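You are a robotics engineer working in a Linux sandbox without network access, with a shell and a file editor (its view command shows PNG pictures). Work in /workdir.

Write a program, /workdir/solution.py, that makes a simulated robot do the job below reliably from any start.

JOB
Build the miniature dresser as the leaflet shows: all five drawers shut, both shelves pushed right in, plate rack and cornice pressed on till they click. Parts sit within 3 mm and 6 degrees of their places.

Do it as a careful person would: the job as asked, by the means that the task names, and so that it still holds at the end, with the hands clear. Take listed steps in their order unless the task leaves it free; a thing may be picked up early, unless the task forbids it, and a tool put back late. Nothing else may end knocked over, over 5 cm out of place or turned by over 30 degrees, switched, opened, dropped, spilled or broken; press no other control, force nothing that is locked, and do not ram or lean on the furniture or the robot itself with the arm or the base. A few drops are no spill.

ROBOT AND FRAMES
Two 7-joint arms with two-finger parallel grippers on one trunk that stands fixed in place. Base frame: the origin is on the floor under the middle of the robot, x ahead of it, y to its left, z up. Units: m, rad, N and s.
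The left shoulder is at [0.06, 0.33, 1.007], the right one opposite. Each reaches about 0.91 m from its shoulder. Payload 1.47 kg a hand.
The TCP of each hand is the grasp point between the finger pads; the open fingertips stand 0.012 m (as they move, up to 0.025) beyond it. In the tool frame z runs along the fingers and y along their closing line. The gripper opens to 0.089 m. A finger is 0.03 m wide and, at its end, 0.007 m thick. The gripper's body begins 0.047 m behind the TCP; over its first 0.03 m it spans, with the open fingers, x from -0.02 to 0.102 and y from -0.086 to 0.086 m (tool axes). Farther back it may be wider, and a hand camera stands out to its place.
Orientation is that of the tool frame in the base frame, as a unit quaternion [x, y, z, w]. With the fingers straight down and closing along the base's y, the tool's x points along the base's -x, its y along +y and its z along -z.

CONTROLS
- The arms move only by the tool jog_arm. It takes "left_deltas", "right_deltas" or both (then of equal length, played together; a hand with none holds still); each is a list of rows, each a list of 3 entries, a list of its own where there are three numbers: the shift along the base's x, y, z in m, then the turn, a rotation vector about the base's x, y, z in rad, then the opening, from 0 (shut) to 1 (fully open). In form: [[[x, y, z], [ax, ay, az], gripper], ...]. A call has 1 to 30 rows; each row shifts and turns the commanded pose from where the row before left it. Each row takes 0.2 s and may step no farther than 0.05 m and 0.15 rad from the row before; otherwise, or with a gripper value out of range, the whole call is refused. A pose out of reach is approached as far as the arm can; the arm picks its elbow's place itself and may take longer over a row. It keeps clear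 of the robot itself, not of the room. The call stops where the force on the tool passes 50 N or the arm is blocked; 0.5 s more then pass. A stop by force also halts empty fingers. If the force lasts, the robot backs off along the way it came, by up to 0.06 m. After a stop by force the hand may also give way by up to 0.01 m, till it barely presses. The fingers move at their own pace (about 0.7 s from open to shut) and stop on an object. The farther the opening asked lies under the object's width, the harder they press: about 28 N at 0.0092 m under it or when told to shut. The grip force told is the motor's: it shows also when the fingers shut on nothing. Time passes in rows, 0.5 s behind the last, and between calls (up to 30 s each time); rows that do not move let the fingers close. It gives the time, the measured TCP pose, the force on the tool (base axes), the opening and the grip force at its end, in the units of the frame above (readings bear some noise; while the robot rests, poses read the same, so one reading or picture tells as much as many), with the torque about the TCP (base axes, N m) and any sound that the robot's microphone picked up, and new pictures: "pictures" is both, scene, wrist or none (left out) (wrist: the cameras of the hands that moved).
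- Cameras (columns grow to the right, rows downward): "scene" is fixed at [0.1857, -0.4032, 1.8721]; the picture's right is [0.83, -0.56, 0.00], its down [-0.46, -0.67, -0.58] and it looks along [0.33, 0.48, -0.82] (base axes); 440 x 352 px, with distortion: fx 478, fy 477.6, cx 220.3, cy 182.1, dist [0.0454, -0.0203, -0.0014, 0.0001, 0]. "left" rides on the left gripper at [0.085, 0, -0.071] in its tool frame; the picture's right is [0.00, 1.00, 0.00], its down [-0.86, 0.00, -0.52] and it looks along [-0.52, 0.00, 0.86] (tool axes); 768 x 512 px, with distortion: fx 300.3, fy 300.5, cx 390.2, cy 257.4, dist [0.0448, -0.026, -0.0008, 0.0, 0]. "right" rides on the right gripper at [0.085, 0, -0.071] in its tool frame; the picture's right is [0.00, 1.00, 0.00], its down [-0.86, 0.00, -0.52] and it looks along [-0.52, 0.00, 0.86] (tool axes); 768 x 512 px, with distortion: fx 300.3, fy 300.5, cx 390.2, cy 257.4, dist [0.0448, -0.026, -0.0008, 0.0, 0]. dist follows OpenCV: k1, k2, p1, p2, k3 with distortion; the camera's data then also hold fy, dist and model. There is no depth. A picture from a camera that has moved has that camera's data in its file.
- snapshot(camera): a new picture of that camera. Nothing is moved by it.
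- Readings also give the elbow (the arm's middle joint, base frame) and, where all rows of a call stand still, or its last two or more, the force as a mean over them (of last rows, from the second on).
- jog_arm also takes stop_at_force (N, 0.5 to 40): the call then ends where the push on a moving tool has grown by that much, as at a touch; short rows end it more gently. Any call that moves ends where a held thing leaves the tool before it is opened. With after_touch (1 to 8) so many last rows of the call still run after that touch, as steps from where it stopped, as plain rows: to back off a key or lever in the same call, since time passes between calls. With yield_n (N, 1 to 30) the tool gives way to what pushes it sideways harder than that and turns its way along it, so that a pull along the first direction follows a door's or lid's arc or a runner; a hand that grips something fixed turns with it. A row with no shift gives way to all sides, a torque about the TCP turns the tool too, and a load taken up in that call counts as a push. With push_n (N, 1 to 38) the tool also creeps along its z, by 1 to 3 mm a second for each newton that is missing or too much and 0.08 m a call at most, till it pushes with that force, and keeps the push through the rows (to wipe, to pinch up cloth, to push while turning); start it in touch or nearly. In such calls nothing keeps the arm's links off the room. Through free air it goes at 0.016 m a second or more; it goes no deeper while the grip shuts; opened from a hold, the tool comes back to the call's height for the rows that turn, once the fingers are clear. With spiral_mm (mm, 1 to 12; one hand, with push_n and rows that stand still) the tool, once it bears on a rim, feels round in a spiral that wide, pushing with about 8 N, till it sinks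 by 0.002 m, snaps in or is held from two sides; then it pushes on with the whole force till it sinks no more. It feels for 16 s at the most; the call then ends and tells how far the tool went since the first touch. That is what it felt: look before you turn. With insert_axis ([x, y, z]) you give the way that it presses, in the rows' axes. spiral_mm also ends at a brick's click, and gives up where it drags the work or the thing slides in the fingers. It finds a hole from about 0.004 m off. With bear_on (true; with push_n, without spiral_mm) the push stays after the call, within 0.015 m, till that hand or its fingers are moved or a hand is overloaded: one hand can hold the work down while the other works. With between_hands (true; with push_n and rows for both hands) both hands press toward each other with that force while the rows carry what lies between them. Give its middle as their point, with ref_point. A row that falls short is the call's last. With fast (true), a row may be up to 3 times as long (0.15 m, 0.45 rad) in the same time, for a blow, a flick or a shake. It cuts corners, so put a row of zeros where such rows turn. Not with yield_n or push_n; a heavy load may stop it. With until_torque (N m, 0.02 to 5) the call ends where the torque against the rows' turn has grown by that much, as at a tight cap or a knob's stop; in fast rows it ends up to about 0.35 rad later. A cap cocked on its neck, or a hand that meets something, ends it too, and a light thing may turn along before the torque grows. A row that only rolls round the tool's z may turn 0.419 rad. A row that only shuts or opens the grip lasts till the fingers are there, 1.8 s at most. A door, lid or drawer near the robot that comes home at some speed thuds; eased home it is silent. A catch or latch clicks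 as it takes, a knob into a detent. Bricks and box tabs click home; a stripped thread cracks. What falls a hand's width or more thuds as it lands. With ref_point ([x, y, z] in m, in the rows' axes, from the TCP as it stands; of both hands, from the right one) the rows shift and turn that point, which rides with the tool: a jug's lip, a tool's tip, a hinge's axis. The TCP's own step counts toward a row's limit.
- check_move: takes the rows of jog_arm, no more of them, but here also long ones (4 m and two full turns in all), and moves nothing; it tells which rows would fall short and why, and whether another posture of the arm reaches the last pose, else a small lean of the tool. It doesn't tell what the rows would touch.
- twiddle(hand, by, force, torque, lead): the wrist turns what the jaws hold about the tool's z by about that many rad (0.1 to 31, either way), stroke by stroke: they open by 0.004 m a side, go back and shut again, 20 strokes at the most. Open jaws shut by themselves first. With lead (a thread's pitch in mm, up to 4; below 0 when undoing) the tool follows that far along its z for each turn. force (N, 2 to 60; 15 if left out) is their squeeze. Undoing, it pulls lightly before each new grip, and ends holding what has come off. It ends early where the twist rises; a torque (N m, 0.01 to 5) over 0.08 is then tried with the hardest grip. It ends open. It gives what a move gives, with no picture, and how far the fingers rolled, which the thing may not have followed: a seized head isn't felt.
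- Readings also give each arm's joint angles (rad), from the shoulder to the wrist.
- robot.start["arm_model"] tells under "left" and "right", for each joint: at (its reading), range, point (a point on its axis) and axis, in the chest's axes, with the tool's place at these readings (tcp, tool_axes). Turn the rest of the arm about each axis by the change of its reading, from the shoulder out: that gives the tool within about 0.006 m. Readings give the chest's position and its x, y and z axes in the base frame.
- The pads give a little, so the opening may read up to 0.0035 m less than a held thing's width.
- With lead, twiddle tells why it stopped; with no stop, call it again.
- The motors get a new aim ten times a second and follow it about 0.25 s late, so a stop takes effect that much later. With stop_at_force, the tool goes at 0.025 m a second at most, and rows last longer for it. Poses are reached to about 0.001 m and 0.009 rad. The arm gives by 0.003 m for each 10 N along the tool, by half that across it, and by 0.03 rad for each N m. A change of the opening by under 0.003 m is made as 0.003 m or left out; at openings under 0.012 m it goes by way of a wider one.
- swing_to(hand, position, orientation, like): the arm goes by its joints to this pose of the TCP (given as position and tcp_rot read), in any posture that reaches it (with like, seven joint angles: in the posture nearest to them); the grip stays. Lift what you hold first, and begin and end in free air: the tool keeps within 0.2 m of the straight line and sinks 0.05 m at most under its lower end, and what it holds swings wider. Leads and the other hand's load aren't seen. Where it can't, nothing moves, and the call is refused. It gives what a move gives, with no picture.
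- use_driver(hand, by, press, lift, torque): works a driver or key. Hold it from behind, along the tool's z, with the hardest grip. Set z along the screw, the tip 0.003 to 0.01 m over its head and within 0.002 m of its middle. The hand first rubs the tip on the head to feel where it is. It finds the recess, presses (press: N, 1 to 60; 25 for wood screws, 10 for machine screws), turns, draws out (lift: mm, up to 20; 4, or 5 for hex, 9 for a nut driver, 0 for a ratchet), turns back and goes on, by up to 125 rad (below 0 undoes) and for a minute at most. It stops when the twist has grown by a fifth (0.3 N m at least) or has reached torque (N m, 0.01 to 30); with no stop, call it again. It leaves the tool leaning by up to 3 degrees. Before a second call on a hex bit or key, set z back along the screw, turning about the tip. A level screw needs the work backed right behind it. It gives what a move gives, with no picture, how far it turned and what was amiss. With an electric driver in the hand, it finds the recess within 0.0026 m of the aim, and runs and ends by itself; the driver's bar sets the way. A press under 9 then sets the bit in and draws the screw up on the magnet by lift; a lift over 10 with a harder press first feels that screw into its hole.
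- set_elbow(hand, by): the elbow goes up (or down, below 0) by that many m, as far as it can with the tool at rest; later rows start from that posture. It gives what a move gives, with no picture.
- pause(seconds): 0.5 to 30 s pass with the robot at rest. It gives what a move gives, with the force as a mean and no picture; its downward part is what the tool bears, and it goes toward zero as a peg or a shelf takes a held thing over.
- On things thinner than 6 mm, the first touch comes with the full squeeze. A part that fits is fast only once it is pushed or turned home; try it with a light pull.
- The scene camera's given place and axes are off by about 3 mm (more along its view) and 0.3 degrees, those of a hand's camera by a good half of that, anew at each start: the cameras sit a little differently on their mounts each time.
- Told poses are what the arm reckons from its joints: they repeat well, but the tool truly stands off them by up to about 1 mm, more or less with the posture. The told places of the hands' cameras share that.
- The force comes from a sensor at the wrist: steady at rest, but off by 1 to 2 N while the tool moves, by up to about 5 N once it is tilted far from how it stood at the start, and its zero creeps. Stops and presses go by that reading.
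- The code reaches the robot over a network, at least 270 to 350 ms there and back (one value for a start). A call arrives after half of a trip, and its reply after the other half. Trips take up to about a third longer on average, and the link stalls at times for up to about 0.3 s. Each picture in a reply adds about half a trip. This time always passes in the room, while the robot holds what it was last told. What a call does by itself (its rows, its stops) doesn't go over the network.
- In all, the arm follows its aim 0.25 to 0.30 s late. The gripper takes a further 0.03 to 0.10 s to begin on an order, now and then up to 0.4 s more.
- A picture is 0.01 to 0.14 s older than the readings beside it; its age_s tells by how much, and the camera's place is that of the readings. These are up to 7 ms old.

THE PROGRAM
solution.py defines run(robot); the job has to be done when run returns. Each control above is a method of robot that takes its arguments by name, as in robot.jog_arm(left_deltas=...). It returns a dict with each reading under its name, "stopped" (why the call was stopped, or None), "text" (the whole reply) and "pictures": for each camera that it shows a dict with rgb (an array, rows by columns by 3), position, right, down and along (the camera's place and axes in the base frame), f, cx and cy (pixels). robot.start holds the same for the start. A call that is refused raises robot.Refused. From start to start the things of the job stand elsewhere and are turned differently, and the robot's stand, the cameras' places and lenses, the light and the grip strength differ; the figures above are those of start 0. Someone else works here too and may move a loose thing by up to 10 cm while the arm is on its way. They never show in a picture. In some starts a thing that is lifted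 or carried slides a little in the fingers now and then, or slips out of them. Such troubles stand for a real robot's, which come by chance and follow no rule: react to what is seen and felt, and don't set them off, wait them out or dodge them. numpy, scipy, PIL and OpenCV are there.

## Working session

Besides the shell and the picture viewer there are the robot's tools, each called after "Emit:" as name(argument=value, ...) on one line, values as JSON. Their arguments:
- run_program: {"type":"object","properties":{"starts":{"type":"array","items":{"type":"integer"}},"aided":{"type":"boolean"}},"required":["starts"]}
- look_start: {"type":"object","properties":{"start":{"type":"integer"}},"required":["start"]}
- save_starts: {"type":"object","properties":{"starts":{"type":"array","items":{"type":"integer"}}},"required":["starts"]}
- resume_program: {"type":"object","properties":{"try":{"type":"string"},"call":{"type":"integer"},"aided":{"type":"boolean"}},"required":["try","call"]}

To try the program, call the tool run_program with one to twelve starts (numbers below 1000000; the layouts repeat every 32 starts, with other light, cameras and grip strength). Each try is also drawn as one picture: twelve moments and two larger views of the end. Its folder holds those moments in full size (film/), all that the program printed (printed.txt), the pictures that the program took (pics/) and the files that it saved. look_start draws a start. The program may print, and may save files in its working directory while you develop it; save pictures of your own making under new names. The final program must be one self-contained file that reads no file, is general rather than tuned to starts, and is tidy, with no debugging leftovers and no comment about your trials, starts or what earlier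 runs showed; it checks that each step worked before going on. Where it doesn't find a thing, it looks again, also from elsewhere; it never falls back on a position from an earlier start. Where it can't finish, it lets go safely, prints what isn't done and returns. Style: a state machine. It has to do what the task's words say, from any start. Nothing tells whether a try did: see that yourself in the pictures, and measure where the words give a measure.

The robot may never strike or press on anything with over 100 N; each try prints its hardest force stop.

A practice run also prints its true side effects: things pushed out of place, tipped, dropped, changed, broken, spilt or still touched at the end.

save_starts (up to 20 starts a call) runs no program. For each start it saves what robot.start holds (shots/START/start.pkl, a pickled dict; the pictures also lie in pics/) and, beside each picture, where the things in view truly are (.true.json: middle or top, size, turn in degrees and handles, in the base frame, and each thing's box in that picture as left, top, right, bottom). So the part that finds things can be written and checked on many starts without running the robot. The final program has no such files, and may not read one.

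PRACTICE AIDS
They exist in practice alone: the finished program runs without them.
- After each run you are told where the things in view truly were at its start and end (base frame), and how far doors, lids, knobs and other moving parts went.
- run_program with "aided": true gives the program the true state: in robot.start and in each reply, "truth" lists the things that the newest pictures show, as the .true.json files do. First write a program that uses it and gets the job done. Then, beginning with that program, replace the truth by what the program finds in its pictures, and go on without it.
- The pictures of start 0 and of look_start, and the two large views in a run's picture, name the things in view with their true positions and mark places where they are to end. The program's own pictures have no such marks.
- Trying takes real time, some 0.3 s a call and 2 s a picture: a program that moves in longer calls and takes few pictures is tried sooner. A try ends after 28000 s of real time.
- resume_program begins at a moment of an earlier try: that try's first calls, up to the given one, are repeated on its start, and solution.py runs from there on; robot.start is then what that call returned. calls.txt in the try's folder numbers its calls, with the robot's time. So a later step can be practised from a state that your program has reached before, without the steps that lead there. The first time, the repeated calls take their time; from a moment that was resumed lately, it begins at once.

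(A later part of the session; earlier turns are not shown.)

Emit:
run_program(starts=[9,12,14,15,16,18,19,20,21,22,24,25], aided=true)

```text
start 9: the program ran to its end; ended at 1247 s after 567 calls; force stops 0; side effects: none; picture: runs/023_start9/film.png
truly, at the start (base frame, m): dresser base middle [0.662, 0.032, 0.765], turned 22.0 degrees; small dresser drawer middle [0.64, 0.271, 0.738], turned -149.0 degrees; small dresser drawer middle [0.749, 0.199, 0.738], turned 110.0 degrees; small dresser drawer middle [0.763, 0.125, 0.738], turned -111.0 degrees; wide dresser drawer middle [0.636, 0.377, 0.743], turned -109.0 degrees; wide dresser drawer middle [0.637, 0.152, 0.743], turned 129.0 degrees; dresser shelf middle [0.651, -0.165, 0.748], turned -90.0 degrees; dresser shelf middle [0.709, -0.165, 0.748], turned -90.0 degrees; plate rack middle [0.79, -0.165, 0.787], turned -90.0 degrees; dresser cornice middle [0.578, -0.132, 0.739], turned -115.0 degrees; door lever middle [0.389, 0.522, 1.021], turned to -0.0 degrees (shut 0.0, open 40.0); eared end slat middle [0.676, -0.319, 0.744], turned -90.0 degrees; eared end slat middle [0.676, -0.355, 0.744], turned -90.0 degrees; eared end slat middle [0.676, -0.391, 0.744], turned -90.0 degrees
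truly, at the end (base frame, m): dresser base middle [0.634, 0.067, 0.765], turned -127.0 degrees; small dresser drawer middle [0.606, 0.036, 0.782], turned -127.0 degrees; small dresser drawer middle [0.631, 0.069, 0.782], turned -127.0 degrees; small dresser drawer middle [0.655, 0.102, 0.782], turned -126.0 degrees; wide dresser drawer middle [0.613, 0.045, 0.757], turned -127.0 degrees; wide dresser drawer middle [0.649, 0.094, 0.757], turned -126.0 degrees; dresser shelf middle [0.64, 0.062, 0.864], turned -127.0 degrees; dresser shelf middle [0.641, 0.062, 0.836], turned -127.0 degrees; plate rack middle [0.642, 0.061, 0.845], turned -127.0 degrees; dresser cornice middle [0.639, 0.063, 0.9], turned -127.0 degrees; door lever middle [0.389, 0.522, 1.021], turned to -0.0 degrees (shut 0.0, open 40.0); door middle [0.1, 0.522, 0.999], turned to 0.0 degrees (shut 0.0, open 100.0)
truly, parts that move: door lever turns from 0 (shut) to 40 (open) degrees: -0 at the start, -0 to -0 on the way, -0 at the end; door turns from 0 (shut) to 100 (open) degrees: 0 at the start, 0 to 0 on the way, 0 at the end
DELIVER: the shelf has slipped out of the right hand
The dresser is built.
done 9 cpu 299 calls 567 views 132

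start 12: the program ran to its end; ended at 1287 s after 549 calls; force stops 0; side effects: none; picture: runs/023_start12/film.png
truly, at the start (base frame, m): dresser base middle [0.591, 0.084, 0.765], turned 148.0 degrees; small dresser drawer middle [0.681, 0.375, 0.738], turned 84.0 degrees; small dresser drawer middle [0.705, 0.289, 0.738], turned -159.0 degrees; small dresser drawer middle [0.628, 0.198, 0.738], turned 169.0 degrees; wide dresser drawer middle [0.566, 0.393, 0.743], turned -50.0 degrees; wide dresser drawer middle [0.551, 0.199, 0.743], turned -125.0 degrees; dresser shelf middle [0.601, -0.115, 0.748], turned -90.0 degrees; dresser shelf middle [0.659, -0.115, 0.748], turned -90.0 degrees; plate rack middle [0.74, -0.115, 0.787], turned -90.0 degrees; dresser cornice middle [0.522, -0.149, 0.739], turned -91.0 degrees; door lever middle [0.339, 0.572, 1.021], turned to -0.0 degrees (shut 0.0, open 40.0); eared end slat middle [0.626, -0.269, 0.744], turned -90.0 degrees; eared end slat middle [0.626, -0.305, 0.744], turned -90.0 degrees; eared end slat middle [0.626, -0.341, 0.744], turned -90.0 degrees; eared end slat middle [0.74, -0.269, 0.744], turned -90.0 degrees
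truly, at the end (base frame, m): dresser base middle [0.637, 0.028, 0.765], turned -122.0 degrees; small dresser drawer middle [0.612, -0.004, 0.782], turned -122.0 degrees; small dresser drawer middle [0.634, 0.03, 0.782], turned -122.0 degrees; small dresser drawer middle [0.656, 0.065, 0.782], turned -122.0 degrees; wide dresser drawer middle [0.617, 0.004, 0.757], turned -123.0 degrees; wide dresser drawer middle [0.65, 0.056, 0.757], turned -122.0 degrees; dresser shelf middle [0.644, 0.024, 0.864], turned -122.0 degrees; dresser shelf middle [0.644, 0.024, 0.836], turned -122.0 degrees; plate rack middle [0.645, 0.023, 0.845], turned -122.0 degrees; dresser cornice middle [0.643, 0.024, 0.9], turned -122.0 degrees
truly, parts that move: door lever turns from 0 (shut) to 40 (open) degrees: -0 at the start, -0 to -0 on the way, -0 at the end
DELIVER: the robot refused a move (it found no way there; nothing moved)
DELIVER: the robot refused a move (it found no way there; nothing moved)
DELIVER: the robot refused a move (it found no way there; nothing moved)
DELIVER: the robot refused a move (it found no way there; nothing moved)
DELIVER: the left arm was stopped (stopped (left hand): the arm was blocked (upper arm on something outside); the commanded pose is now)
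DELIVER: the left arm has no free way
The dresser is built.
done 9 cpu 315 calls 545 views 115

start 14: the program ran to its end; ended at 807 s after 289 calls; force stops 0; side effects: none; picture: runs/023_start14/film.png
truly, at the start (base frame, m): dresser base middle [0.7, 0.115, 0.765], turned -172.0 degrees; small dresser drawer middle [0.685, 0.449, 0.738], turned -95.0 degrees; small dresser drawer middle [0.7, 0.362, 0.738], turned -84.0 degrees; small dresser drawer middle [0.756, 0.267, 0.738], turned -133.0 degrees; wide dresser drawer middle [0.595, 0.411, 0.743], turned -55.0 degrees; wide dresser drawer middle [0.665, 0.251, 0.743], turned 33.0 degrees; dresser shelf middle [0.643, -0.065, 0.748], turned -87.0 degrees; dresser shelf middle [0.709, -0.065, 0.748], turned -90.0 degrees; plate rack middle [0.79, -0.065, 0.787], turned -90.0 degrees; dresser cornice middle [0.566, 0.031, 0.739], turned -91.0 degrees; eared end slat middle [0.676, -0.219, 0.744], turned -90.0 degrees; door lever middle [0.389, 0.622, 1.021], turned to -0.0 degrees (shut 0.0, open 40.0); eared end slat middle [0.676, -0.255, 0.744], turned -90.0 degrees; eared end slat middle [0.676, -0.291, 0.744], turned -90.0 degrees
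truly, at the end (base frame, m): dresser base middle [0.65, 0.14, 0.765], turned -125.0 degrees; small dresser drawer middle [0.685, 0.449, 0.738], turned -95.0 degrees; small dresser drawer middle [0.7, 0.362, 0.738], turned -84.0 degrees; small dresser drawer middle [0.756, 0.267, 0.738], turned -133.0 degrees; wide dresser drawer middle [0.595, 0.411, 0.743], turned -55.0 degrees; wide dresser drawer middle [0.715, 0.045, 0.743], turned 180.0 degrees; dresser shelf middle [0.643, -0.065, 0.748], turned -87.0 degrees; dresser shelf middle [0.709, -0.065, 0.748], turned -90.0 degrees; plate rack middle [0.79, -0.065, 0.787], turned -90.0 degrees; dresser cornice middle [0.548, 0.03, 0.741], turned -92.0 degrees; door lever middle [0.389, 0.622, 1.021], turned to -0.0 degrees (shut 0.0, open 40.0)
truly, parts that move: door lever turns from 0 (shut) to 40 (open) degrees: -0 at the start, -0 to -0 on the way, -0 at the end
FETCH: the cornice has slipped out of the right hand
FETCH: no hand can take the cornice
Not done: left wide drawer, right wide drawer, left small drawer, middle small drawer, right small drawer, plate rack, lower shelf, upper shelf, cornice
done 0 cpu 352 calls 289 views 76

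start 15: the program ran to its end; ended at 1635 s after 599 calls; force stops 0; side effects: none; picture: runs/023_start15/film.png
truly, at the start (base frame, m): dresser base middle [0.679, 0.037, 0.765], turned -119.0 degrees; small dresser drawer middle [0.623, 0.267, 0.738], turned 55.0 degrees; small dresser drawer middle [0.736, 0.293, 0.738], turned -167.0 degrees; small dresser drawer middle [0.561, 0.075, 0.738], turned -79.0 degrees; wide dresser drawer middle [0.564, 0.411, 0.743], turned 95.0 degrees; wide dresser drawer middle [0.539, 0.182, 0.743], turned 87.0 degrees; dresser shelf middle [0.601, -0.115, 0.748], turned -90.0 degrees; dresser shelf middle [0.659, -0.115, 0.748], turned -90.0 degrees; plate rack middle [0.731, -0.132, 0.75], turned 96.0 degrees; dresser cornice middle [0.524, -0.095, 0.739], turned 86.0 degrees; door lever middle [0.339, 0.572, 1.021], turned to -0.0 degrees (shut 0.0, open 40.0); eared end slat middle [0.626, -0.269, 0.744], turned -90.0 degrees
truly, at the end (base frame, m): dresser base middle [0.65, 0.08, 0.765], turned -125.0 degrees; small dresser drawer middle [0.67, 0.116, 0.782], turned -125.0 degrees; small dresser drawer middle [0.647, 0.083, 0.782], turned -125.0 degrees; small dresser drawer middle [0.623, 0.049, 0.782], turned -125.0 degrees; wide dresser drawer middle [0.629, 0.057, 0.757], turned -125.0 degrees; wide dresser drawer middle [0.664, 0.108, 0.757], turned -125.0 degrees; dresser shelf middle [0.556, -0.085, 0.732], turned -86.0 degrees; dresser shelf middle [0.656, 0.076, 0.836], turned -125.0 degrees; plate rack middle [0.658, 0.075, 0.845], turned -125.0 degrees; dresser cornice middle [0.596, 0.277, 0.739], turned -135.0 degrees
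truly, parts that move: door lever turns from 0 (shut) to 40 (open) degrees: -0 at the start, -0 to -0 on the way, -0 at the end
DELIVER: the small drawer has slipped out of the left hand
DELIVER: the robot refused a move (it found no way there; nothing moved)
DELIVER: the robot refused a move (it found no way there; nothing moved)
DELIVER: the robot refused a move (it found no way there; nothing moved)
DELIVER: the robot refused a move (it found no way there; nothing moved)
DELIVER: the shelf has slipped out of the right hand
FETCH: no hand can take the shelf
FETCH: no hand can take the shelf
FETCH: no hand can take the shelf
FETCH: no hand can take the shelf
FETCH: no hand can take the shelf
FETCH: no hand can take the shelf
FETCH: no hand can take the shelf
FETCH: no hand can take the shelf
FETCH: no hand can take the shelf
FETCH: no hand can take the shelf
FETCH: no hand can take the shelf
FETCH: no hand can take the shelf
FETCH: no hand can take the shelf
Not done: upper shelf, cornice
done 7 cpu 526 calls 595 views 140

start 16: the program ran to its end; ended at 1486 s after 625 calls; force stops 0; side effects: none; picture: runs/023_start16/film.png
truly, at the start (base frame, m): dresser base middle [0.694, -0.017, 0.765], turned 52.0 degrees; small dresser drawer middle [0.721, 0.284, 0.738], turned 66.0 degrees; small dresser drawer middle [0.692, 0.186, 0.738], turned 122.0 degrees; small dresser drawer middle [0.706, 0.096, 0.738], turned 176.0 degrees; wide dresser drawer middle [0.629, 0.384, 0.743], turned -1.0 degrees; wide dresser drawer middle [0.596, 0.106, 0.743], turned 41.0 degrees; dresser shelf middle [0.601, -0.165, 0.748], turned -90.0 degrees; dresser shelf middle [0.659, -0.165, 0.748], turned -90.0 degrees; plate rack middle [0.74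, -0.165, 0.787], turned -90.0 degrees; dresser cornice middle [0.538, -0.044, 0.739], turned -91.0 degrees; door lever middle [0.339, 0.522, 1.021], turned to -0.0 degrees (shut 0.0, open 40.0); eared end slat middle [0.626, -0.319, 0.744], turned -90.0 degrees; eared end slat middle [0.626, -0.355, 0.744], turned -90.0 degrees; eared end slat middle [0.626, -0.391, 0.744], turned -90.0 degrees
truly, at the end (base frame, m): dresser base middle [0.587, 0.009, 0.765], turned -126.0 degrees; small dresser drawer middle [0.56, -0.022, 0.782], turned -126.0 degrees; small dresser drawer middle [0.584, 0.012, 0.782], turned -126.0 degrees; small dresser drawer middle [0.608, 0.045, 0.782], turned -125.0 degrees; wide dresser drawer middle [0.566, -0.013, 0.757], turned -126.0 degrees; wide dresser drawer middle [0.602, 0.037, 0.757], turned -125.0 degrees; dresser shelf middle [0.594, 0.004, 0.836], turned -126.0 degrees; dresser shelf middle [0.594, 0.005, 0.864], turned -126.0 degrees; plate rack middle [0.595, 0.004, 0.845], turned -126.0 degrees; dresser cornice middle [0.593, 0.005, 0.9], turned -126.0 degrees; door middle [0.05, 0.522, 0.999], turned to -0.0 degrees (shut 0.0, open 100.0)
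truly, parts that move: door lever turns from 0 (shut) to 40 (open) degrees: -0 at the start, -0 to -0 on the way, -0 at the end; door turns from 0 (shut) to 100 (open) degrees: 0 at the start, 0 to 0 on the way, -0 at the end
DELIVER: the wide drawer has slipped out of the left hand
DELIVER: the left arm was stopped (stopped in row 4 (left hand): the arm was blocked (forearm on something outside); the commanded pose)
DELIVER: the left arm was stopped (stopped in row 3 (left hand): the arm was blocked (forearm on something outside); the commanded pose)
DELIVER: the left arm was stopped (stopped in row 5 (left hand): the arm was blocked (forearm on something outside); the commanded pose)
DELIVER: the left arm was stopped (stopped in row 5 (left hand): the arm was blocked (forearm on something outside); the commanded pose)
DELIVER: the left arm was stopped (stopped in row 6 (left hand): the arm was blocked (forearm on something outside); the commanded pose)
DELIVER: the left arm was stopped (stopped in row 7 (left hand): the arm was blocked (forearm on something outside); the commanded pose)
DELIVER: the left arm was stopped (stopped in row 7 (left hand): the arm was blocked (forearm on something outside); the commanded pose)
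DELIVER: the left arm was stopped (stopped in row 6 (left hand): the arm was blocked (forearm on something outside); the commanded pose)
DELIVER: the left arm was stopped (stopped in row 6 (left hand): the arm was blocked (forearm on something outside); the commanded pose)
DELIVER: the left arm was stopped (stopped in row 6 (left hand): the arm was blocked; the commanded pose is now the measured one)
DELIVER: the left arm was stopped (stopped in row 7 (left hand): the arm was blocked (forearm on something outside); the commanded pose)
DELIVER: the left arm was stopped (stopped in row 7 (left hand): the arm was blocked (forearm on something outside); the commanded pose)
DELIVER: the left arm was stopped (stopped in row 6 (left hand): the arm was blocked (forearm on something outside); the commanded pose)
DELIVER: the left arm was stopped (stopped in row 7 (left hand): the arm was blocked (forearm on something outside); the commanded pose)
FETCH: the wide drawer has slipped out of the left hand
FETCH: the wide drawer isn't where it was
DELIVER: the small drawer has slipped out of the left hand
The dresser is built.
done 9 cpu 397 calls 625 views 140

start 18: the program ran to its end; ended at 1201 s after 483 calls; force stops 0; side effects: none; picture: runs/023_start18/film.png
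truly, at the start (base frame, m): dresser base middle [0.679, 0.099, 0.765], turned 6.0 degrees; small dresser drawer middle [0.655, 0.389, 0.738], turned 27.0 degrees; small dresser drawer middle [0.642, 0.302, 0.738], turned -84.0 degrees; small dresser drawer middle [0.713, 0.294, 0.738], turned -143.0 degrees; wide dresser drawer middle [0.566, 0.316, 0.743], turned 7.0 degrees; wide dresser drawer middle [0.65, 0.21, 0.743], turned -19.0 degrees; dresser shelf middle [0.599, -0.062, 0.748], turned -89.0 degrees; dresser shelf middle [0.659, -0.065, 0.748], turned -90.0 degrees; plate rack middle [0.766, -0.117, 0.744], turned -9.0 degrees; dresser cornice middle [0.524, -0.045, 0.739], turned -83.0 degrees; eared end slat middle [0.626, -0.219, 0.744], turned -90.0 degrees; eared end slat middle [0.626, -0.255, 0.744], turned -90.0 degrees; eared end slat middle [0.626, -0.291, 0.744], turned -90.0 degrees; door lever middle [0.339, 0.622, 1.021], turned to -0.0 degrees (shut 0.0, open 40.0); eared end slat middle [0.74, -0.219, 0.744], turned -90.0 degrees; eared end slat middle [0.74, -0.255, 0.744], turned -90.0 degrees
truly, at the end (base frame, m): dresser base middle [0.616, 0.091, 0.765], turned -126.0 degrees; small dresser drawer middle [0.589, 0.061, 0.782], turned -126.0 degrees; small dresser drawer middle [0.636, 0.127, 0.782], turned -125.0 degrees; small dresser drawer middle [0.612, 0.094, 0.782], turned -126.0 degrees; wide dresser drawer middle [0.594, 0.069, 0.757], turned -126.0 degrees; wide dresser drawer middle [0.63, 0.119, 0.757], turned -125.0 degrees; dresser shelf middle [0.622, 0.087, 0.836], turned -125.0 degrees; dresser shelf middle [0.622, 0.086, 0.864], turned -126.0 degrees; plate rack middle [0.624, 0.086, 0.845], turned -126.0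 degrees; dresser cornice middle [0.621, 0.088, 0.9], turned -125.0 degrees; door lever middle [0.339, 0.622, 1.021], turned to -0.0 degrees (shut 0.0, open 40.0)
truly, parts that move: door lever turns from 0 (shut) to 40 (open) degrees: -0 at the start, -0 to -0 on the way, -0 at the end
FETCH: the wide drawer isn't where it was
The dresser is built.
done 9 cpu 345 calls 483 views 113

start 19: the program ran to its end; ended at 1919 s after 585 calls; force stops 0; side effects: none; picture: runs/023_start19/film.png
truly, at the start (base frame, m): dresser base middle [0.521, 0.025, 0.765], turned -83.0 degrees; small dresser drawer middle [0.715, 0.366, 0.738], turned -18.0 degrees; small dresser drawer middle [0.637, 0.234, 0.738], turned 125.0 degrees; small dresser drawer middle [0.624, 0.161, 0.738], turned 88.0 degrees; wide dresser drawer middle [0.544, 0.244, 0.743], turned 121.0 degrees; wide dresser drawer middle [0.541, 0.153, 0.743], turned 24.0 degrees; dresser shelf middle [0.612, -0.166, 0.748], turned -88.0 degrees; dresser shelf middle [0.659, -0.165, 0.748], turned -90.0 degrees; plate rack middle [0.697, 0.033, 0.744], turned 116.0 degrees; dresser cornice middle [0.523, -0.207, 0.739], turned 67.0 degrees
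truly, at the end (base frame, m): dresser base middle [0.577, 0.079, 0.765], turned -116.0 degrees; small dresser drawer middle [0.715, 0.366, 0.738], turned -18.0 degrees; small dresser drawer middle [0.635, 0.234, 0.738], turned 126.0 degrees; small dresser drawer middle [0.702, 0.189, 0.738], turned -136.0 degrees; wide dresser drawer middle [0.669, 0.22, 0.753], turned -138.0 degrees; wide dresser drawer middle [0.587, 0.109, 0.757], turned -116.0 degrees; dresser shelf middle [0.612, -0.166, 0.748], turned -88.0 degrees; dresser shelf middle [0.659, -0.165, 0.748], turned -90.0 degrees; plate rack middle [0.697, 0.033, 0.744], turned 116.0 degrees; dresser cornice middle [0.523, -0.207, 0.739], turned 67.0 degrees; door lever middle [0.339, 0.522, 1.021], turned to -0.0 degrees (shut 0.0, open 40.0); door middle [0.05, 0.522, 0.999], turned to -0.0 degrees (shut 0.0, open 100.0)
truly, parts that move: door turns from 0 (shut) to 100 (open) degrees: 0 at the start, 0 to 0 on the way, -0 at the end; door lever turns from 0 (shut) to 40 (open) degrees: -0 at the start, -0 to -0 on the way, -0 at the end
DELIVER: the left arm was stopped (stopped in row 26 (left hand): the arm was blocked (forearm on something outside); the commanded pos)
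DELIVER: the dresser isn't where it was
DELIVER: the base has slipped out of the left hand
DELIVER: the robot refused a move (it found no way there; nothing moved)
DELIVER: the robot refused a move (it found no way there; nothing moved)
DELIVER: the robot refused a move (it found no way there; nothing moved)
DELIVER: the robot refused a move (it found no way there; nothing moved)
DELIVER: the robot refused a move (it found no way there; nothing moved)
DELIVER: the robot refused a move (it found no way there; nothing moved)
DELIVER: the robot refused a move (it found no way there; nothing moved)
DELIVER: the wide drawer has slipped out of the left hand
FETCH: the wide drawer isn't where it was
FETCH: the wide drawer isn't where it was
FETCH: the wide drawer isn't where it was
FETCH: the wide drawer isn't where it was
FETCH: no hand can take the wide drawer
FETCH: the wide drawer isn't where it was
FETCH: the wide drawer isn't where it was
FETCH: the wide drawer isn't where it was
FETCH: no hand can take the wide drawer
FETCH: the wide drawer isn't where it was
Not done: right wide drawer, left small drawer, middle small drawer, right small drawer, plate rack, lower shelf, upper shelf, cornice
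done 1 cpu 1116 calls 577 views 174

start 20: the program ran to its end; ended at 1001 s after 450 calls; force stops 0; side effects: none; picture: runs/023_start20/film.png
truly, at the start (base frame, m): dresser base middle [0.666, 0.107, 0.765], turned 34.0 degrees; small dresser drawer middle [0.726, 0.384, 0.738], turned -76.0 degrees; small dresser drawer middle [0.716, 0.302, 0.738], turned -80.0 degrees; small dresser drawer middle [0.626, 0.262, 0.738], turned -27.0 degrees; wide dresser drawer middle [0.601, 0.367, 0.743], turned -106.0 degrees; wide dresser drawer middle [0.532, 0.215, 0.743], turned -73.0 degrees; dresser shelf middle [0.601, -0.115, 0.748], turned -90.0 degrees; dresser shelf middle [0.659, -0.115, 0.748], turned -90.0 degrees; plate rack middle [0.74, -0.115, 0.787], turned -90.0 degrees; dresser cornice middle [0.54, -0.101, 0.739], turned -77.0 degrees; door lever middle [0.339, 0.572, 1.021], turned to -0.0 degrees (shut 0.0, open 40.0); eared end slat middle [0.626, -0.269, 0.744], turned -90.0 degrees; eared end slat middle [0.626, -0.305, 0.744], turned -90.0 degrees; eared end slat middle [0.626, -0.341, 0.744], turned -90.0 degrees; eared end slat middle [0.74, -0.269, 0.744], turned -90.0 degrees; eared end slat middle [0.74, -0.305, 0.744], turned -90.0 degrees
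truly, at the end (base frame, m): dresser base middle [0.644, 0.053, 0.765], turned -126.0 degrees; small dresser drawer middle [0.617, 0.022, 0.782], turned -126.0 degrees; small dresser drawer middle [0.641, 0.055, 0.782], turned -126.0 degrees; small dresser drawer middle [0.665, 0.088, 0.782], turned -126.0 degrees; wide dresser drawer middle [0.623, 0.03, 0.757], turned -126.0 degrees; wide dresser drawer middle [0.659, 0.08, 0.757], turned -126.0 degrees; dresser shelf middle [0.651, 0.048, 0.864], turned -126.0 degrees; dresser shelf middle [0.651, 0.048, 0.836], turned -126.0 degrees; plate rack middle [0.652, 0.047, 0.845], turned -126.0 degrees; dresser cornice middle [0.649, 0.049, 0.9], turned -126.0 degrees; door lever middle [0.339, 0.572, 1.021], turned to -0.0 degrees (shut 0.0, open 40.0); door middle [0.05, 0.572, 0.999], turned to 0.0 degrees (shut 0.0, open 100.0)
truly, parts that move: door lever turns from 0 (shut) to 40 (open) degrees: -0 at the start, -0 to -0 on the way, -0 at the end; door turns from 0 (shut) to 100 (open) degrees: 0 at the start, 0 to 0 on the way, 0 at the end
DELIVER: the robot refused a move (it found no way there; nothing moved)
The dresser is built.
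done 9 cpu 258 calls 449 views 104

start 21: the program ran to its end; ended at 1176 s after 511 calls; force stops 0; side effects: none; picture: runs/023_start21/film.png
truly, at the start (base frame, m): dresser base middle [0.601, 0.229, 0.765], turned -9.0 degrees; small dresser drawer middle [0.738, 0.518, 0.738], turned 22.0 degrees; small dresser drawer middle [0.772, 0.414, 0.738], turned -105.0 degrees; small dresser drawer middle [0.743, 0.185, 0.738], turned 79.0 degrees; wide dresser drawer middle [0.625, 0.465, 0.743], turned 54.0 degrees; wide dresser drawer middle [0.607, 0.326, 0.743], turned -114.0 degrees; dresser shelf middle [0.651, -0.015, 0.748], turned -90.0 degrees; dresser shelf middle [0.697, -0.014, 0.748], turned -88.0 degrees; plate rack middle [0.798, -0.079, 0.748], turned 162.0 degrees; dresser cornice middle [0.586, 0.062, 0.739], turned 105.0 degrees; door lever middle [0.389, 0.672, 1.021], turned to -0.0 degrees (shut 0.0, open 40.0); eared end slat middle [0.676, -0.169, 0.744], turned -90.0 degrees
truly, at the end (base frame, m): dresser base middle [0.633, 0.092, 0.765], turned -124.0 degrees; small dresser drawer middle [0.607, 0.061, 0.782], turned -124.0 degrees; small dresser drawer middle [0.629, 0.095, 0.782], turned -124.0 degrees; small dresser drawer middle [0.652, 0.129, 0.782], turned -124.0 degrees; wide dresser drawer middle [0.612, 0.069, 0.757], turned -124.0 degrees; wide dresser drawer middle [0.646, 0.12, 0.757], turned -123.0 degrees; dresser shelf middle [0.64, 0.088, 0.864], turned -124.0 degrees; dresser shelf middle [0.64, 0.088, 0.836], turned -124.0 degrees; plate rack middle [0.641, 0.087, 0.845], turned -124.0 degrees; dresser cornice middle [0.638, 0.089, 0.9], turned -124.0 degrees
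truly, parts that move: door lever turns from 0 (shut) to 40 (open) degrees: -0 at the start, -0 to -0 on the way, -0 at the end
The dresser is built.
done 9 cpu 277 calls 511 views 117

start 22: the program ran to its end; ended at 1581 s after 701 calls; force stops 0; side effects: none; picture: runs/023_start22/film.png
truly, at the start (base frame, m): dresser base middle [0.647, 0.04, 0.765], turned 11.0 degrees; small dresser drawer middle [0.81, 0.38, 0.738], turned 83.0 degrees; small dresser drawer middle [0.618, 0.26, 0.738], turned -107.0 degrees; small dresser drawer middle [0.723, 0.146, 0.738], turned 88.0 degrees; wide dresser drawer middle [0.631, 0.378, 0.743], turned -117.0 degrees; wide dresser drawer middle [0.621, 0.137, 0.743], turned 21.0 degrees; dresser shelf middle [0.601, -0.115, 0.748], turned -90.0 degrees; dresser shelf middle [0.659, -0.115, 0.748], turned -90.0 degrees; plate rack middle [0.784, -0.187, 0.747], turned 10.0 degrees; dresser cornice middle [0.529, 0.017, 0.739], turned -79.0 degrees
truly, at the end (base frame, m): dresser base middle [0.604, 0.073, 0.765], turned -125.0 degrees; small dresser drawer middle [0.577, 0.042, 0.782], turned -126.0 degrees; small dresser drawer middle [0.624, 0.109, 0.782], turned -125.0 degrees; small dresser drawer middle [0.601, 0.075, 0.782], turned -125.0 degrees; wide dresser drawer middle [0.583, 0.05, 0.757], turned -126.0 degrees; wide dresser drawer middle [0.619, 0.1, 0.757], turned -125.0 degrees; dresser shelf middle [0.611, 0.068, 0.836], turned -126.0 degrees; dresser shelf middle [0.61, 0.068, 0.864], turned -126.0 degrees; plate rack middle [0.612, 0.067, 0.845], turned -126.0 degrees; dresser cornice middle [0.61, 0.069, 0.9], turned -125.0 degrees
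truly, parts that move: door lever turns from 0 (shut) to 40 (open) degrees: -0 at the start, -0 to -0 on the way, -0 at the end
DELIVER: the dresser has moved
DELIVER: the middle small drawer can't be lined up
DELIVER: the middle small drawer can't be lined up
DELIVER: the robot refused a move (it found no way there; nothing moved)
The dresser is built.
done 9 cpu 435 calls 700 views 174

start 24: the program ran to its end; ended at 773 s after 236 calls; force stops 0; side effects: none; picture: runs/023_start24/film.png
truly, at the start (base frame, m): dresser base middle [0.629, 0.048, 0.765], turned 90.0 degrees; small dresser drawer middle [0.695, 0.41, 0.738], turned 134.0 degrees; small dresser drawer middle [0.694, 0.283, 0.738], turned -176.0 degrees; small dresser drawer middle [0.699, 0.166, 0.738], turned -73.0 degrees; wide dresser drawer middle [0.584, 0.32, 0.743], turned -89.0 degrees; wide dresser drawer middle [0.595, 0.222, 0.743], turned 20.0 degrees; dresser shelf middle [0.601, -0.115, 0.748], turned -90.0 degrees; dresser shelf middle [0.659, -0.115, 0.748], turned -90.0 degrees; plate rack middle [0.75, -0.154, 0.748], turned 156.0 degrees; dresser cornice middle [0.54, -0.018, 0.739], turned -101.0 degrees; door lever middle [0.339, 0.572, 1.021], turned to -0.0 degrees (shut 0.0, open 40.0); eared end slat middle [0.626, -0.269, 0.744], turned -90.0 degrees
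truly, at the end (base frame, m): dresser base middle [0.629, 0.048, 0.765], turned 90.0 degrees; small dresser drawer middle [0.695, 0.41, 0.738], turned 134.0 degrees; small dresser drawer middle [0.694, 0.283, 0.738], turned -176.0 degrees; small dresser drawer middle [0.699, 0.166, 0.738], turned -73.0 degrees; wide dresser drawer middle [0.584, 0.32, 0.743], turned -89.0 degrees; wide dresser drawer middle [0.595, 0.222, 0.743], turned 20.0 degrees; dresser shelf middle [0.601, -0.115, 0.748], turned -90.0 degrees; dresser shelf middle [0.659, -0.115, 0.748], turned -90.0 degrees; plate rack middle [0.75, -0.154, 0.748], turned 156.0 degrees; dresser cornice middle [0.543, -0.017, 0.739], turned -102.0 degrees; door lever middle [0.339, 0.572, 1.021], turned to -0.0 degrees (shut 0.0, open 40.0)
truly, parts that move: door lever turns from 0 (shut) to 40 (open) degrees: -0 at the start, -0 to -0 on the way, -0 at the end
FETCH: no hand can take the cornice
Not done: left wide drawer, right wide drawer, left small drawer, middle small drawer, right small drawer, plate rack, lower shelf, upper shelf, cornice
done 0 cpu 266 calls 236 views 63

start 25: the program ran to its end; ended at 1268 s after 537 calls; force stops 0; side effects: none; picture: runs/023_start25/film.png
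truly, at the start (base frame, m): dresser base middle [0.575, 0.095, 0.765], turned -173.0 degrees; small dresser drawer middle [0.718, 0.377, 0.738], turned -138.0 degrees; small dresser drawer middle [0.628, 0.207, 0.738], turned 69.0 degrees; small dresser drawer middle [0.711, 0.219, 0.738], turned 140.0 degrees; wide dresser drawer middle [0.548, 0.297, 0.743], turned -37.0 degrees; wide dresser drawer middle [0.715, 0.116, 0.743], turned 157.0 degrees; dresser shelf middle [0.596, -0.114, 0.748], turned -92.0 degrees; dresser shelf middle [0.659, -0.115, 0.748], turned -90.0 degrees; plate rack middle [0.762, -0.177, 0.747], turned 82.0 degrees; dresser cornice middle [0.546, -0.03, 0.739], turned 91.0 degrees
truly, at the end (base frame, m): dresser base middle [0.592, 0.068, 0.765], turned -128.0 degrees; small dresser drawer middle [0.564, 0.038, 0.782], turned -128.0 degrees; small dresser drawer middle [0.614, 0.103, 0.782], turned -128.0 degrees; small dresser drawer middle [0.589, 0.07, 0.782], turned -128.0 degrees; wide dresser drawer middle [0.57, 0.046, 0.757], turned -128.0 degrees; wide dresser drawer middle [0.608, 0.095, 0.757], turned -127.0 degrees; dresser shelf middle [0.598, 0.063, 0.836], turned -128.0 degrees; dresser shelf middle [0.599, 0.063, 0.864], turned -128.0 degrees; plate rack middle [0.6, 0.062, 0.845], turned -128.0 degrees; dresser cornice middle [0.597, 0.064, 0.9], turned -128.0 degrees
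truly, parts that move: door lever turns from 0 (shut) to 40 (open) degrees: -0 at the start, -0 to -0 on the way, -0 at the end
DELIVER: the robot refused a move (it found no way there; nothing moved)
DELIVER: the robot refused a move (it found no way there; nothing moved)
DELIVER: the robot refused a move (it found no way there; nothing moved)
DELIVER: the robot refused a move (it found no way there; nothing moved)
DELIVER: the robot refused a move (it found no way there; nothing moved)
DELIVER: the robot refused a move (it found no way there; nothing moved)
The dresser is built.
done 9 cpu 365 calls 531 views 120
```

```bash
cd /workdir; cat dev/lg.sh; cat src/60_rig.py src/65_plan.py src/40_arm.py
```

```text
#!/bin/bash
# lg.sh RUN/START pattern before after [max]: compact excerpt of a log round the first matches
r=$(printf "%03d" ${1%/*}); grep -v "facing.*[0-9] $\|^PLAN" /workdir/runs/${r}_start${1#*/}/log.txt | sed -E 's/^ +//; s/ t=None//; s/small drawer/sm/g; s/wide drawer/wi/g; s/plate rack/rack/g; s/track //; s/  +/ /g; s/-0\.0/0/g; s/0\.0([] |])/0\1/g' | grep -m ${5:-1} -B$3 -A$4 -E "$2" | cut -c1-${W:-150}


# ---------------------------------------------------------------- the robot

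class Trouble(Exception):
    """A step didn't go as it should."""


class Blocked(Trouble):
    """An arm can't get to a posture."""


class Hand:
    """One arm with its gripper and its camera, as last read. Aim is the pose that the tool was last told."""

    RADII = np.array([0.08, 0.1, 0.07, 0.07, 0.09, 0.065, 0.06, 0.06, 0.06, 0.075, 0.06])

    def __init__(self, name, start):
        self.name, self.arm = name, Arm(start["arm_model"][name], start["chest position"])
        self.asked, self.mount, self.tints, self.shunned = OPEN, MOUNT, [], []
        self.read(start)
        self.aim = self.T

    def read(self, reply):
        name = self.name
        if name + "_position" in reply:
            self.T = pose(reply[name + "_position"], Rotation.from_quat(reply[name + "_tcp_rot"]).as_matrix())
            self.q, self.width = np.array(reply[name + "_joint angles"]), reply[name + "_gripper_width"]
            self.force = np.array(reply.get(name + "_mean force", reply[name + "_ft_force"]))

    def reckon_aim(self, stopped):
        """A stop makes the pose reached the aim. Otherwise only an arm that presses on something stands off its aim."""
        if stopped:
            self.aim = self.T
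        elif np.linalg.norm(self.force) < 3:
            self.aim = blend(self.aim, self.T, 0.2) if near(self.aim, self.T, 1.5, 1) else self.T

    def links(self, q):
        """For rows of joint angles: the centres of the balls that cover the arm, and the tool's poses."""
        arm = self.arm
        R, elbow, wrist, tool = arm.frames(q)
        shoulder = np.broadcast_to(arm.shoulder, elbow.shape)
        return np.stack([shoulder - 0.15 * EZ, shoulder, *(shoulder + R[2] @ (arm.upper * (0, 0, s)) for s in (0.4, 0.7)), elbow,
                         *(elbow + R[3] @ (arm.fore * (x, 0, s)) for x, s in ((0.8, 0.22), (1, 0.42), (1, 0.6), (1, 0.8))),
                         wrist, wrist + R[5] @ (arm.hand * (0.6, 0, 0))], 1), tool

    def blocks(self, q=None, width=None):
        """The arm and the hand as an obstacle, as they stand or in the given posture."""
        centres, tool = self.links(self.q if q is None else q)
        blades, rest = hand_blocks(round((self.width if width is None else width) / MM))
        return (blades + rest).at(self.T if q is None else tool[0]) + Blocks(
            (pose(centre), (0, 0, 0), radius) for centre, radius in zip(centres[0], self.RADII))

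    def screens(self):
        """What of the arm and the hand can hide things."""
        centres = self.links(self.q)[0][0]
        blades, rest = hand_blocks(round(self.width / MM))
        rods = [Blocks.rod(centres[a], centres[b], 0.05) for a, b in ((1, 4), (5, 9), (9, 10))]
        return sum(rods, (blades + rest).at(self.T, 0.8 * MM))


class Rig:
    """Talks to the robot and keeps its readings."""

    def __init__(self, robot):
        self.robot = robot
        self.left, self.right = self.hands = Hand("left", robot.start), Hand("right", robot.start)
        self.reply, self.clicks = robot.start, 0

    def other(self, hand):
        return self.right if hand is self.left else self.left

    def call(self, control, **arguments):
        try:
            self.reply = getattr(self.robot, control)(**arguments)
        except self.robot.Refused as refusal:
            raise Blocked(f"the robot refused a move ({refusal})") from None
        for hand in self.hands:
            hand.read(self.reply)
        self.clicks += any(sound in str(self.reply.get("heard")) for sound in ("snap", "click"))
        return self.reply.get("stopped")

    def rows(self, hand, rows, **options):
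        """Plays rows of a shift and a turn. Tells why the robot stopped short, if it did."""
        for start in range(0, len(rows), 30):
            deltas, aim = [], hand.aim
            for step, spin_by in rows[start:start + 30]:
                deltas.append([list(map(float, step)), list(map(float, spin_by)), min(1.0, float(hand.asked / OPEN))])
                aim = moved(turned_about(aim, aim[:3, 3], spin_by), step)
            stopped = self.call("jog_arm", **{hand.name + "_deltas": deltas}, **options)
            hand.aim = aim
            hand.reckon_aim(stopped)
            if stopped:
                self.other(hand).reckon_aim(False)
                return stopped
        return None

    def jog(self, hand, poses, pace=0.015, **options):
        """Moves the tool straight from pose to pose, and lets it come to rest."""
        rows, last = [], hand.aim
        for T in poses:
            step, spin_by = T[:3, 3] - last[:3, 3], rotvec(T @ inv(last))
            count = int(np.ceil(max(np.linalg.norm(step) / pace, np.linalg.norm(spin_by) / min(0.13, 10 * pace), 1e-3)))
            rows += [(step / count, spin_by / count)] * count
            last = T
        return self.rows(hand, rows + [(np.zeros(3), np.zeros(3))], **options)

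    def grip(self, hand, width):
        hand.asked = min(OPEN, width)
        return self.rows(hand, [(np.zeros(3), np.zeros(3))] * 2)

    def swing(self, hand, q, T=None):
        T = hand.arm.tool(q) if T is None else T
        stopped = self.call("swing_to", hand=hand.name, position=T[:3, 3].tolist(),
                            orientation=Rotation.from_matrix(T[:3, :3]).as_quat().tolist(), like=q.tolist())
        hand.aim = T if near(T, hand.T, 1.5, 1) else hand.T
        return stopped

    def view_of(self, picture, hand=None):
        told = pose(picture["position"], Rotation.from_matrix(
            np.column_stack([picture["right"], picture["down"], picture["along"]])).as_matrix())
        tools = {each.name: each.T for each in self.hands}
        if hand:
            tools[hand.name] = hand.T = told @ inv(MOUNT)
        screens = self.left.screens() + self.right.screens()
        return View(picture, hand.T @ hand.mount if hand else told, tools, screens)

    def snap(self, hand):
        self.call("snapshot", camera=hand.name)
        return self.view_of(self.reply["pictures"][hand.name], hand)

    def calibrate(self, hand, picture):
        """Finds where the camera truly sits from where it shows the fingers. Tells whether it did."""
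        fingers, view = Thing(finger_outline(hand.width), np.eye(4)), View(picture, MOUNT)
        search(fingers, [view], spread(7, 0), count=3000)
        refine([fingers], [view], [spread(3, 0)], priors=[np.eye(4)])
        hand.mount = inv(fingers.T) @ MOUNT
        return support(fingers, [view]) > 0.6


# ---------------------------------------------------------------- postures and ways

JOINT_WEIGHTS = np.array([1.2, 1.5, 1.0, 1.0, 0.6, 0.6, 0.4])


def between(poses, step=0.02, angle=0.15):
    """The poses, with more put in on the straight ways between them."""
    found = [poses[0]]
    for A, B in zip(poses, poses[1:]):
        count = int(np.ceil(max(*np.divide(gap(A, B), (step, angle)), 1e-3)))
        found += [blend(A, B, (i + 1) / count) for i in range(count)]
    return np.array(found)


def joint_distance(a, b):
    return np.linalg.norm((a - b) * JOINT_WEIGHTS, axis=-1)


class Planner:
    """Finds postures and free ways for one hand, opened so far and with this load, among obstacles."""

    HAND = np.array([(0, 0, -0.02), (0, 0, -0.1), (0.09, 0, -0.085)]), np.array([0.05, 0.06, 0.035])

    def __init__(self, hand, obstacles, width, load=None):
        self.hand, self.arm, self.obstacles, self.load = hand, hand.arm, obstacles, load
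        self.centres, self.radii = hand_balls(round(width / MM))
        if load:
            self.centres = np.vstack([self.centres, apply(load.T, load.kind.balls[0])])
            self.radii = np.concatenate([self.radii, load.kind.balls[1]])

    def hand_gap(self, poses, enough=0.03):
        return self.obstacles.clearance(placed(np.asarray(poses), self.centres), self.radii, enough)

    def arm_gap(self, q):
        centres, tools = self.hand.links(q)
        radii = self.hand.RADII
        own = np.linalg.norm(placed(tools, self.HAND[0])[:, :, None] - centres[:, None, :9], axis=3) - radii[:9] - self.HAND[1][:, None]
        folded = np.linalg.norm(centres[:, 8:, None] - centres[:, None, :3], axis=3) - radii[:3] - radii[8:, None]
        return np.min([self.obstacles.clearance(centres[:, 2:], radii[2:]), own.min((1, 2)) + 0.005, folded.min((1, 2))], 0)

    def shunning(self, q):
        """For each posture, how many of those that the arm lately didn't get to are near it."""
        return sum((joint_distance(q, shunned) < 0.5 for shunned in self.hand.shunned), np.zeros(len(q)))

    def postures(self, poses, starts=None):
        """The postures at the first pose from which the tool can be led through the others.

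        Gives each at the first pose and at the last, with a cost that grows near limits and obstacles.
        """
        q = self.arm.postures(poses[0], 4 * DEG) if starts is None else np.atleast_2d(starts)
        q = q[self.arm.slack(q) > 0.06]
        q = q[self.arm_gap(q) > 0] if len(q) else q
        if not len(q):
            return q, q, np.zeros(0)
        track, ok = self.arm.follow(q, between(poses, 0.04, 0.25))
        flat = track.reshape(-1, 7)
        J = self.arm.jacobian(flat)[0] * np.array([3, 3, 3, 1, 1, 1])[:, None]
        slack, room, agility = (values.reshape(len(q), -1).min(1) for values in (
            self.arm.slack(flat), self.arm_gap(flat), np.linalg.svd(J, compute_uv=False)[:, -1]))
        ok &= (slack > 0.06) & (room > 0) & (agility > 0.04)
        cost = 7 * np.maximum(0, 0.4 - slack) + 40 * np.maximum(0, 0.04 - room) + 10 * np.maximum(0, 0.25 - agility)
        return q[ok], track[ok, -1], (cost + 5 * self.shunning(q))[ok]

    def best(self, poses, near=None):
        """The best way through tool poses, with its first and last posture and its cost; or None."""
        first, last, cost = self.postures(poses)
        if not len(cost):
            return None
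        cost = cost + 0.6 * joint_distance(first, self.hand.q if near is None else near)
        return SimpleNamespace(hand=self.hand, tools=poses, first=first[cost.argmin()], last=last[cost.argmin()], cost=cost.min())

    def follows(self, poses, strain=np.inf):
        """Whether the arm gets through the tool poses from the posture that it has."""
        return bool((self.postures(poses, self.hand.q)[2] < strain).any())

    def route(self, goal, allowed=None):
        """The postures to swing through to the goal, or None. Allowed may rule out some tool poses.

        A tree of free ways grows from each end toward ever more scattered postures, until the two have met a few times.
        """
        ends = np.array([self.hand.q, goal])
        hand_margin = np.minimum(0.02, self.hand_gap(self.arm.frames(ends)[3]) - 1 * MM)
        arm_margin = np.minimum(0.015, self.arm_gap(ends) - 2 * MM)

        def clear(q):
            tools = self.arm.frames(q)[3]
            away = np.maximum(0, joint_distance(q[:, None], ends) - 0.1)
            good = (self.arm.slack(q) > min(0.03, self.arm.slack(ends).min() - 0.01))
            good &= self.arm_gap(q) > np.minimum(0.015, (arm_margin + 0.03 * away).min(1))
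            if allowed:
                good &= allowed(tools) | (away.min(1) == 0)
            margin = np.where(away > 0, np.maximum(hand_margin, 0) + 0.04 * away, hand_margin).min(1)
            good[good] = self.hand_gap(tools[good]) > np.minimum(0.02, margin[good])
            return good

        def reach(a, b):
            line = np.linspace(a, b, int(joint_distance(a, b) / 0.025) + 3)
            for start in range(1, len(line), 16):
                good = clear(line[start:start + 16])
                if not good.all():
                    return line[max(0, start + good.argmin() - 3)]
            return b

        def grow(tree, target):
            path = tree[joint_distance(np.array([path[-1] for path in tree]), target).argmin()]
            path = [*path, reach(path[-1], target)]
            if joint_distance(*path[-2:]) > 0.05:
                tree.append(path)
            return path

        def shortened(path):
            if len(path) < 3:
                return path
            last = next((i for i in range(len(path) - 1, 1, -1) if reach(path[0], path[i]) is path[i]), 1)
            return [path[0], *shortened(path[last:])]

        random, trees, found = np.random.default_rng(len(self.hand.shunned)), [[[q]] for q in ends], []
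        if reach(ends[0], goal) is goal:
            return self.swings(*ends)
        for i in range(500):
            target = ends[0] + np.clip(random.uniform(-0.3, 1.3), 0, 1) * (goal - ends[0])
            one = grow(trees[i % 2], target + random.normal(0, random.uniform(0.05, 0.15 + i / 400), 7) / JOINT_WEIGHTS)
            two = grow(trees[1 - i % 2], one[-1])
            if two[-1] is one[-1]:
                found.append(shortened((one + two[-2::-1])[::1 - 2 * (i % 2)]))
            if len(found) + i // 60 > 3 and found:
                path = min(found, key=lambda path: (joint_distance(np.array(path[1:]), path[:-1]) + 0.3).sum())
                return [q for a, b in zip(path, path[1:]) for q in self.swings(a, b)]
        return None

    def swings(self, a, b):
        """Splits a way so that in each swing the tool keeps near a straight line."""
        places = self.arm.frames(np.linspace(a, b, 13))[3][:, :3, 3]
        stray = np.linalg.norm(places - np.linspace(places[0], places[-1], 13), axis=1).max()
        if stray < 0.1 and places[:, 2].min() > places[(0, -1), 2].min() - 0.025:
            return [b]
        return self.swings(a, (a + b) / 2) + self.swings((a + b) / 2, b)


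# ---------------------------------------------------------------- arm kinematics

def spin(axis, angles):
    """Rotations about the y (1) or z (2) axis, one for each angle."""
    c, s = np.cos(angles), np.sin(angles)
    R = np.zeros(np.shape(angles) + (3, 3))
    i, j = (axis + 1) % 3, (axis + 2) % 3
    R[..., axis, axis], R[..., i, i], R[..., j, j], R[..., j, i], R[..., i, j] = 1, c, c, s, -s
    return R


class Arm:
    """Forward and inverse kinematics. Straightened, the joints turn about z, y, z, y, z, y, z."""

    AXES = (2, 1, 2, 1, 2, 1, 2)

    def __init__(self, model, chest):
        T, points, self.sign = np.eye(4), [], np.ones(7)
        for i, (axis, point, at) in enumerate(zip(model["axis"], model["point"], model["at"])):
            points.append(apply(T, point))
            self.sign[i] = np.sign((T[:3, :3] @ axis)[self.AXES[i]])
            T = T @ turned_about(np.eye(4), point, -at * unit(axis))
        tool = T @ pose(model["tcp"], np.transpose(model["tool_axes"]))
        self.shoulder = np.asarray(chest) + points[0]
        self.upper, self.fore, self.hand = ((b - a) * (1, 0, 1) for a, b in (
            (points[0], points[3]), (points[3], points[5]), (points[5], tool[:3, 3])))
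        self.tool_axes = np.round(tool[:3, :3])
        self.low, self.high = np.transpose(model["range"])

    def frames(self, q):
        """For rows of joint angles: each link's axes, the elbow, the wrist and the tool's pose."""
        q = np.atleast_2d(q) * self.sign
        R = [spin(2, q[:, 0])]
        for i in range(1, 7):
            R.append(R[-1] @ spin(self.AXES[i], q[:, i]))
        elbow = self.shoulder + R[2] @ self.upper
        wrist = elbow + R[3] @ self.fore
        tool = np.tile(np.eye(4), (len(q), 1, 1))
        tool[:, :3, :3], tool[:, :3, 3] = R[6] @ self.tool_axes, wrist + R[5] @ self.hand
        return R, elbow, wrist, tool

    def tool(self, q):
        return self.frames(q)[3][0]

    def slack(self, q):
        """How far the nearest joint is from its end; a straight elbow counts as an end."""
        q = np.atleast_2d(q)
        return np.minimum(np.minimum(q - self.low, self.high - q).min(1), q[:, 3] - 0.42)

    def postures(self, T, step=2 * DEG):
        """All the ways to reach a tool pose, sampled along the last joint."""
        q7 = np.arange(self.low[6], self.high[6], step)
        R6 = T[:3, :3] @ self.tool_axes.T @ spin(2, -q7)
        reach = T[:3, 3] - R6 @ self.hand - self.shoulder
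        length = np.linalg.norm(reach, axis=1)
        a, b = np.linalg.norm(self.upper), np.linalg.norm(self.fore)
        bend = (length ** 2 - a * a - b * b) / (2 * a * b)
        q4 = np.arccos(np.clip(bend, -1, 1)) + np.arctan2(*self.upper[::2]) - np.arctan2(*self.fore[::2])
        reach4 = spin(1, -q4) @ self.upper + self.fore
        reach6 = np.einsum("nji,nj->ni", R6, reach)
        lean = reach4[:, 2] / np.hypot(reach6[:, 0], reach6[:, 2])
        ok = (np.abs(bend) < 1) & (np.abs(lean) < 1)
        q4, q7, R6, reach4, reach6, lean = (v[ok] for v in (q4, q7, R6, reach4, reach6, lean))
        found = []
        for side in (1, -1):
            q6 = np.arctan2(-reach6[:, 0], reach6[:, 2]) + side * np.arccos(lean)
            reach5 = np.einsum("nij,nj->ni", spin(1, q6), reach6)
            q5 = np.arctan2(0, reach4[:, 0]) - np.arctan2(reach5[:, 1], reach5[:, 0])
            R3 = R6 @ spin(1, -q6) @ spin(2, -q5) @ spin(1, -q4)
            for flip in (1, -1):
                q1 = np.arctan2(flip * R3[:, 1, 2], flip * R3[:, 0, 2])
                q2 = flip * np.arccos(np.clip(R3[:, 2, 2], -1, 1))
                q3 = np.arctan2(flip * R3[:, 2, 1], -flip * R3[:, 2, 0])
                found.append(np.column_stack([q1, q2, q3, q4, q5, q6, q7]))
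        q = (np.vstack(found) * self.sign - self.low) % (2 * np.pi) + self.low
        return q[self.slack(q) > 0]

    def jacobian(self, q):
        R, elbow, wrist, tool = self.frames(q)
        tip = tool[:, :3, 3]
        pivots = [self.shoulder] * 3 + [elbow, wrist, wrist, tip]
        about = np.stack([R[i][:, :, self.AXES[i]] * self.sign[i] for i in range(7)], 1)
        levers = np.stack([tip - p for p in pivots], 1)
        return np.concatenate([np.cross(about, levers), about], 2).transpose(0, 2, 1), tool

    def follow(self, q, poses):
        """The joint angles on the way through tool poses, from each row of q, moving least.

        Also tells for each row whether all the poses are reached.
        """
        q = np.atleast_2d(q).copy()
        track, ok = [], np.ones(len(q), bool)
        for T in poses:
            for _ in range(3):
                J, tool = self.jacobian(q)
                D = T[:3, :3] @ tool[:, :3, :3].transpose(0, 2, 1)
                error = np.hstack([T[:3, 3] - tool[:, :3, 3], (D[:, (2, 0, 1), (1, 2, 0)] - D[:, (1, 2, 0), (2, 0, 1)]) / 2])
                Jt = J.transpose(0, 2, 1)
                q += np.clip((Jt @ np.linalg.solve(J @ Jt + 1e-4 * np.eye(6), error[..., None]))[..., 0], -0.3, 0.3)
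            ok &= np.abs(error).max(1) < 2 * MM
            track.append(q.copy())
        return np.stack(track, 1), ok
```

```bash
cd /workdir; W=260 dev/lg.sh 023/16 "blocked" 9 2 3 | head -70; grep -n "blocked" runs/023_start{12,19}/log.txt | cut -c1-300
```

```text
runs/023_start12/log.txt:378:    call 491 swing_to STOP stopped (left hand): the arm was blocked (upper arm on something outside); the commanded pose is now the measured one [] {} [([1.2, -0.2, -2.0], 33.9), ([0.2, 0.2, 0.6], 44.1)]
runs/023_start12/log.txt:379:  TROUBLE the left arm was stopped (stopped (left hand): the arm was blocked (upper arm on something outside); the commanded pose is now) call 491 v 101
runs/023_start19/log.txt:25:    call 25 jog_arm STOP stopped in row 26 (left hand): the arm was blocked (forearm on something outside); the commanded pose is now the measured one [] {} [([-0.1, 0.2, 0.3], 57.5), ([-0.4, -0.1, 0.0], 88.8)]
runs/023_start19/log.txt:26:  TROUBLE the left arm was stopped (stopped in row 26 (left hand): the arm was blocked (forearm on something outside); the commanded pos) call 25 v 9grep: /workdir/runs/019_start16/log.txt: No such file or directory
```

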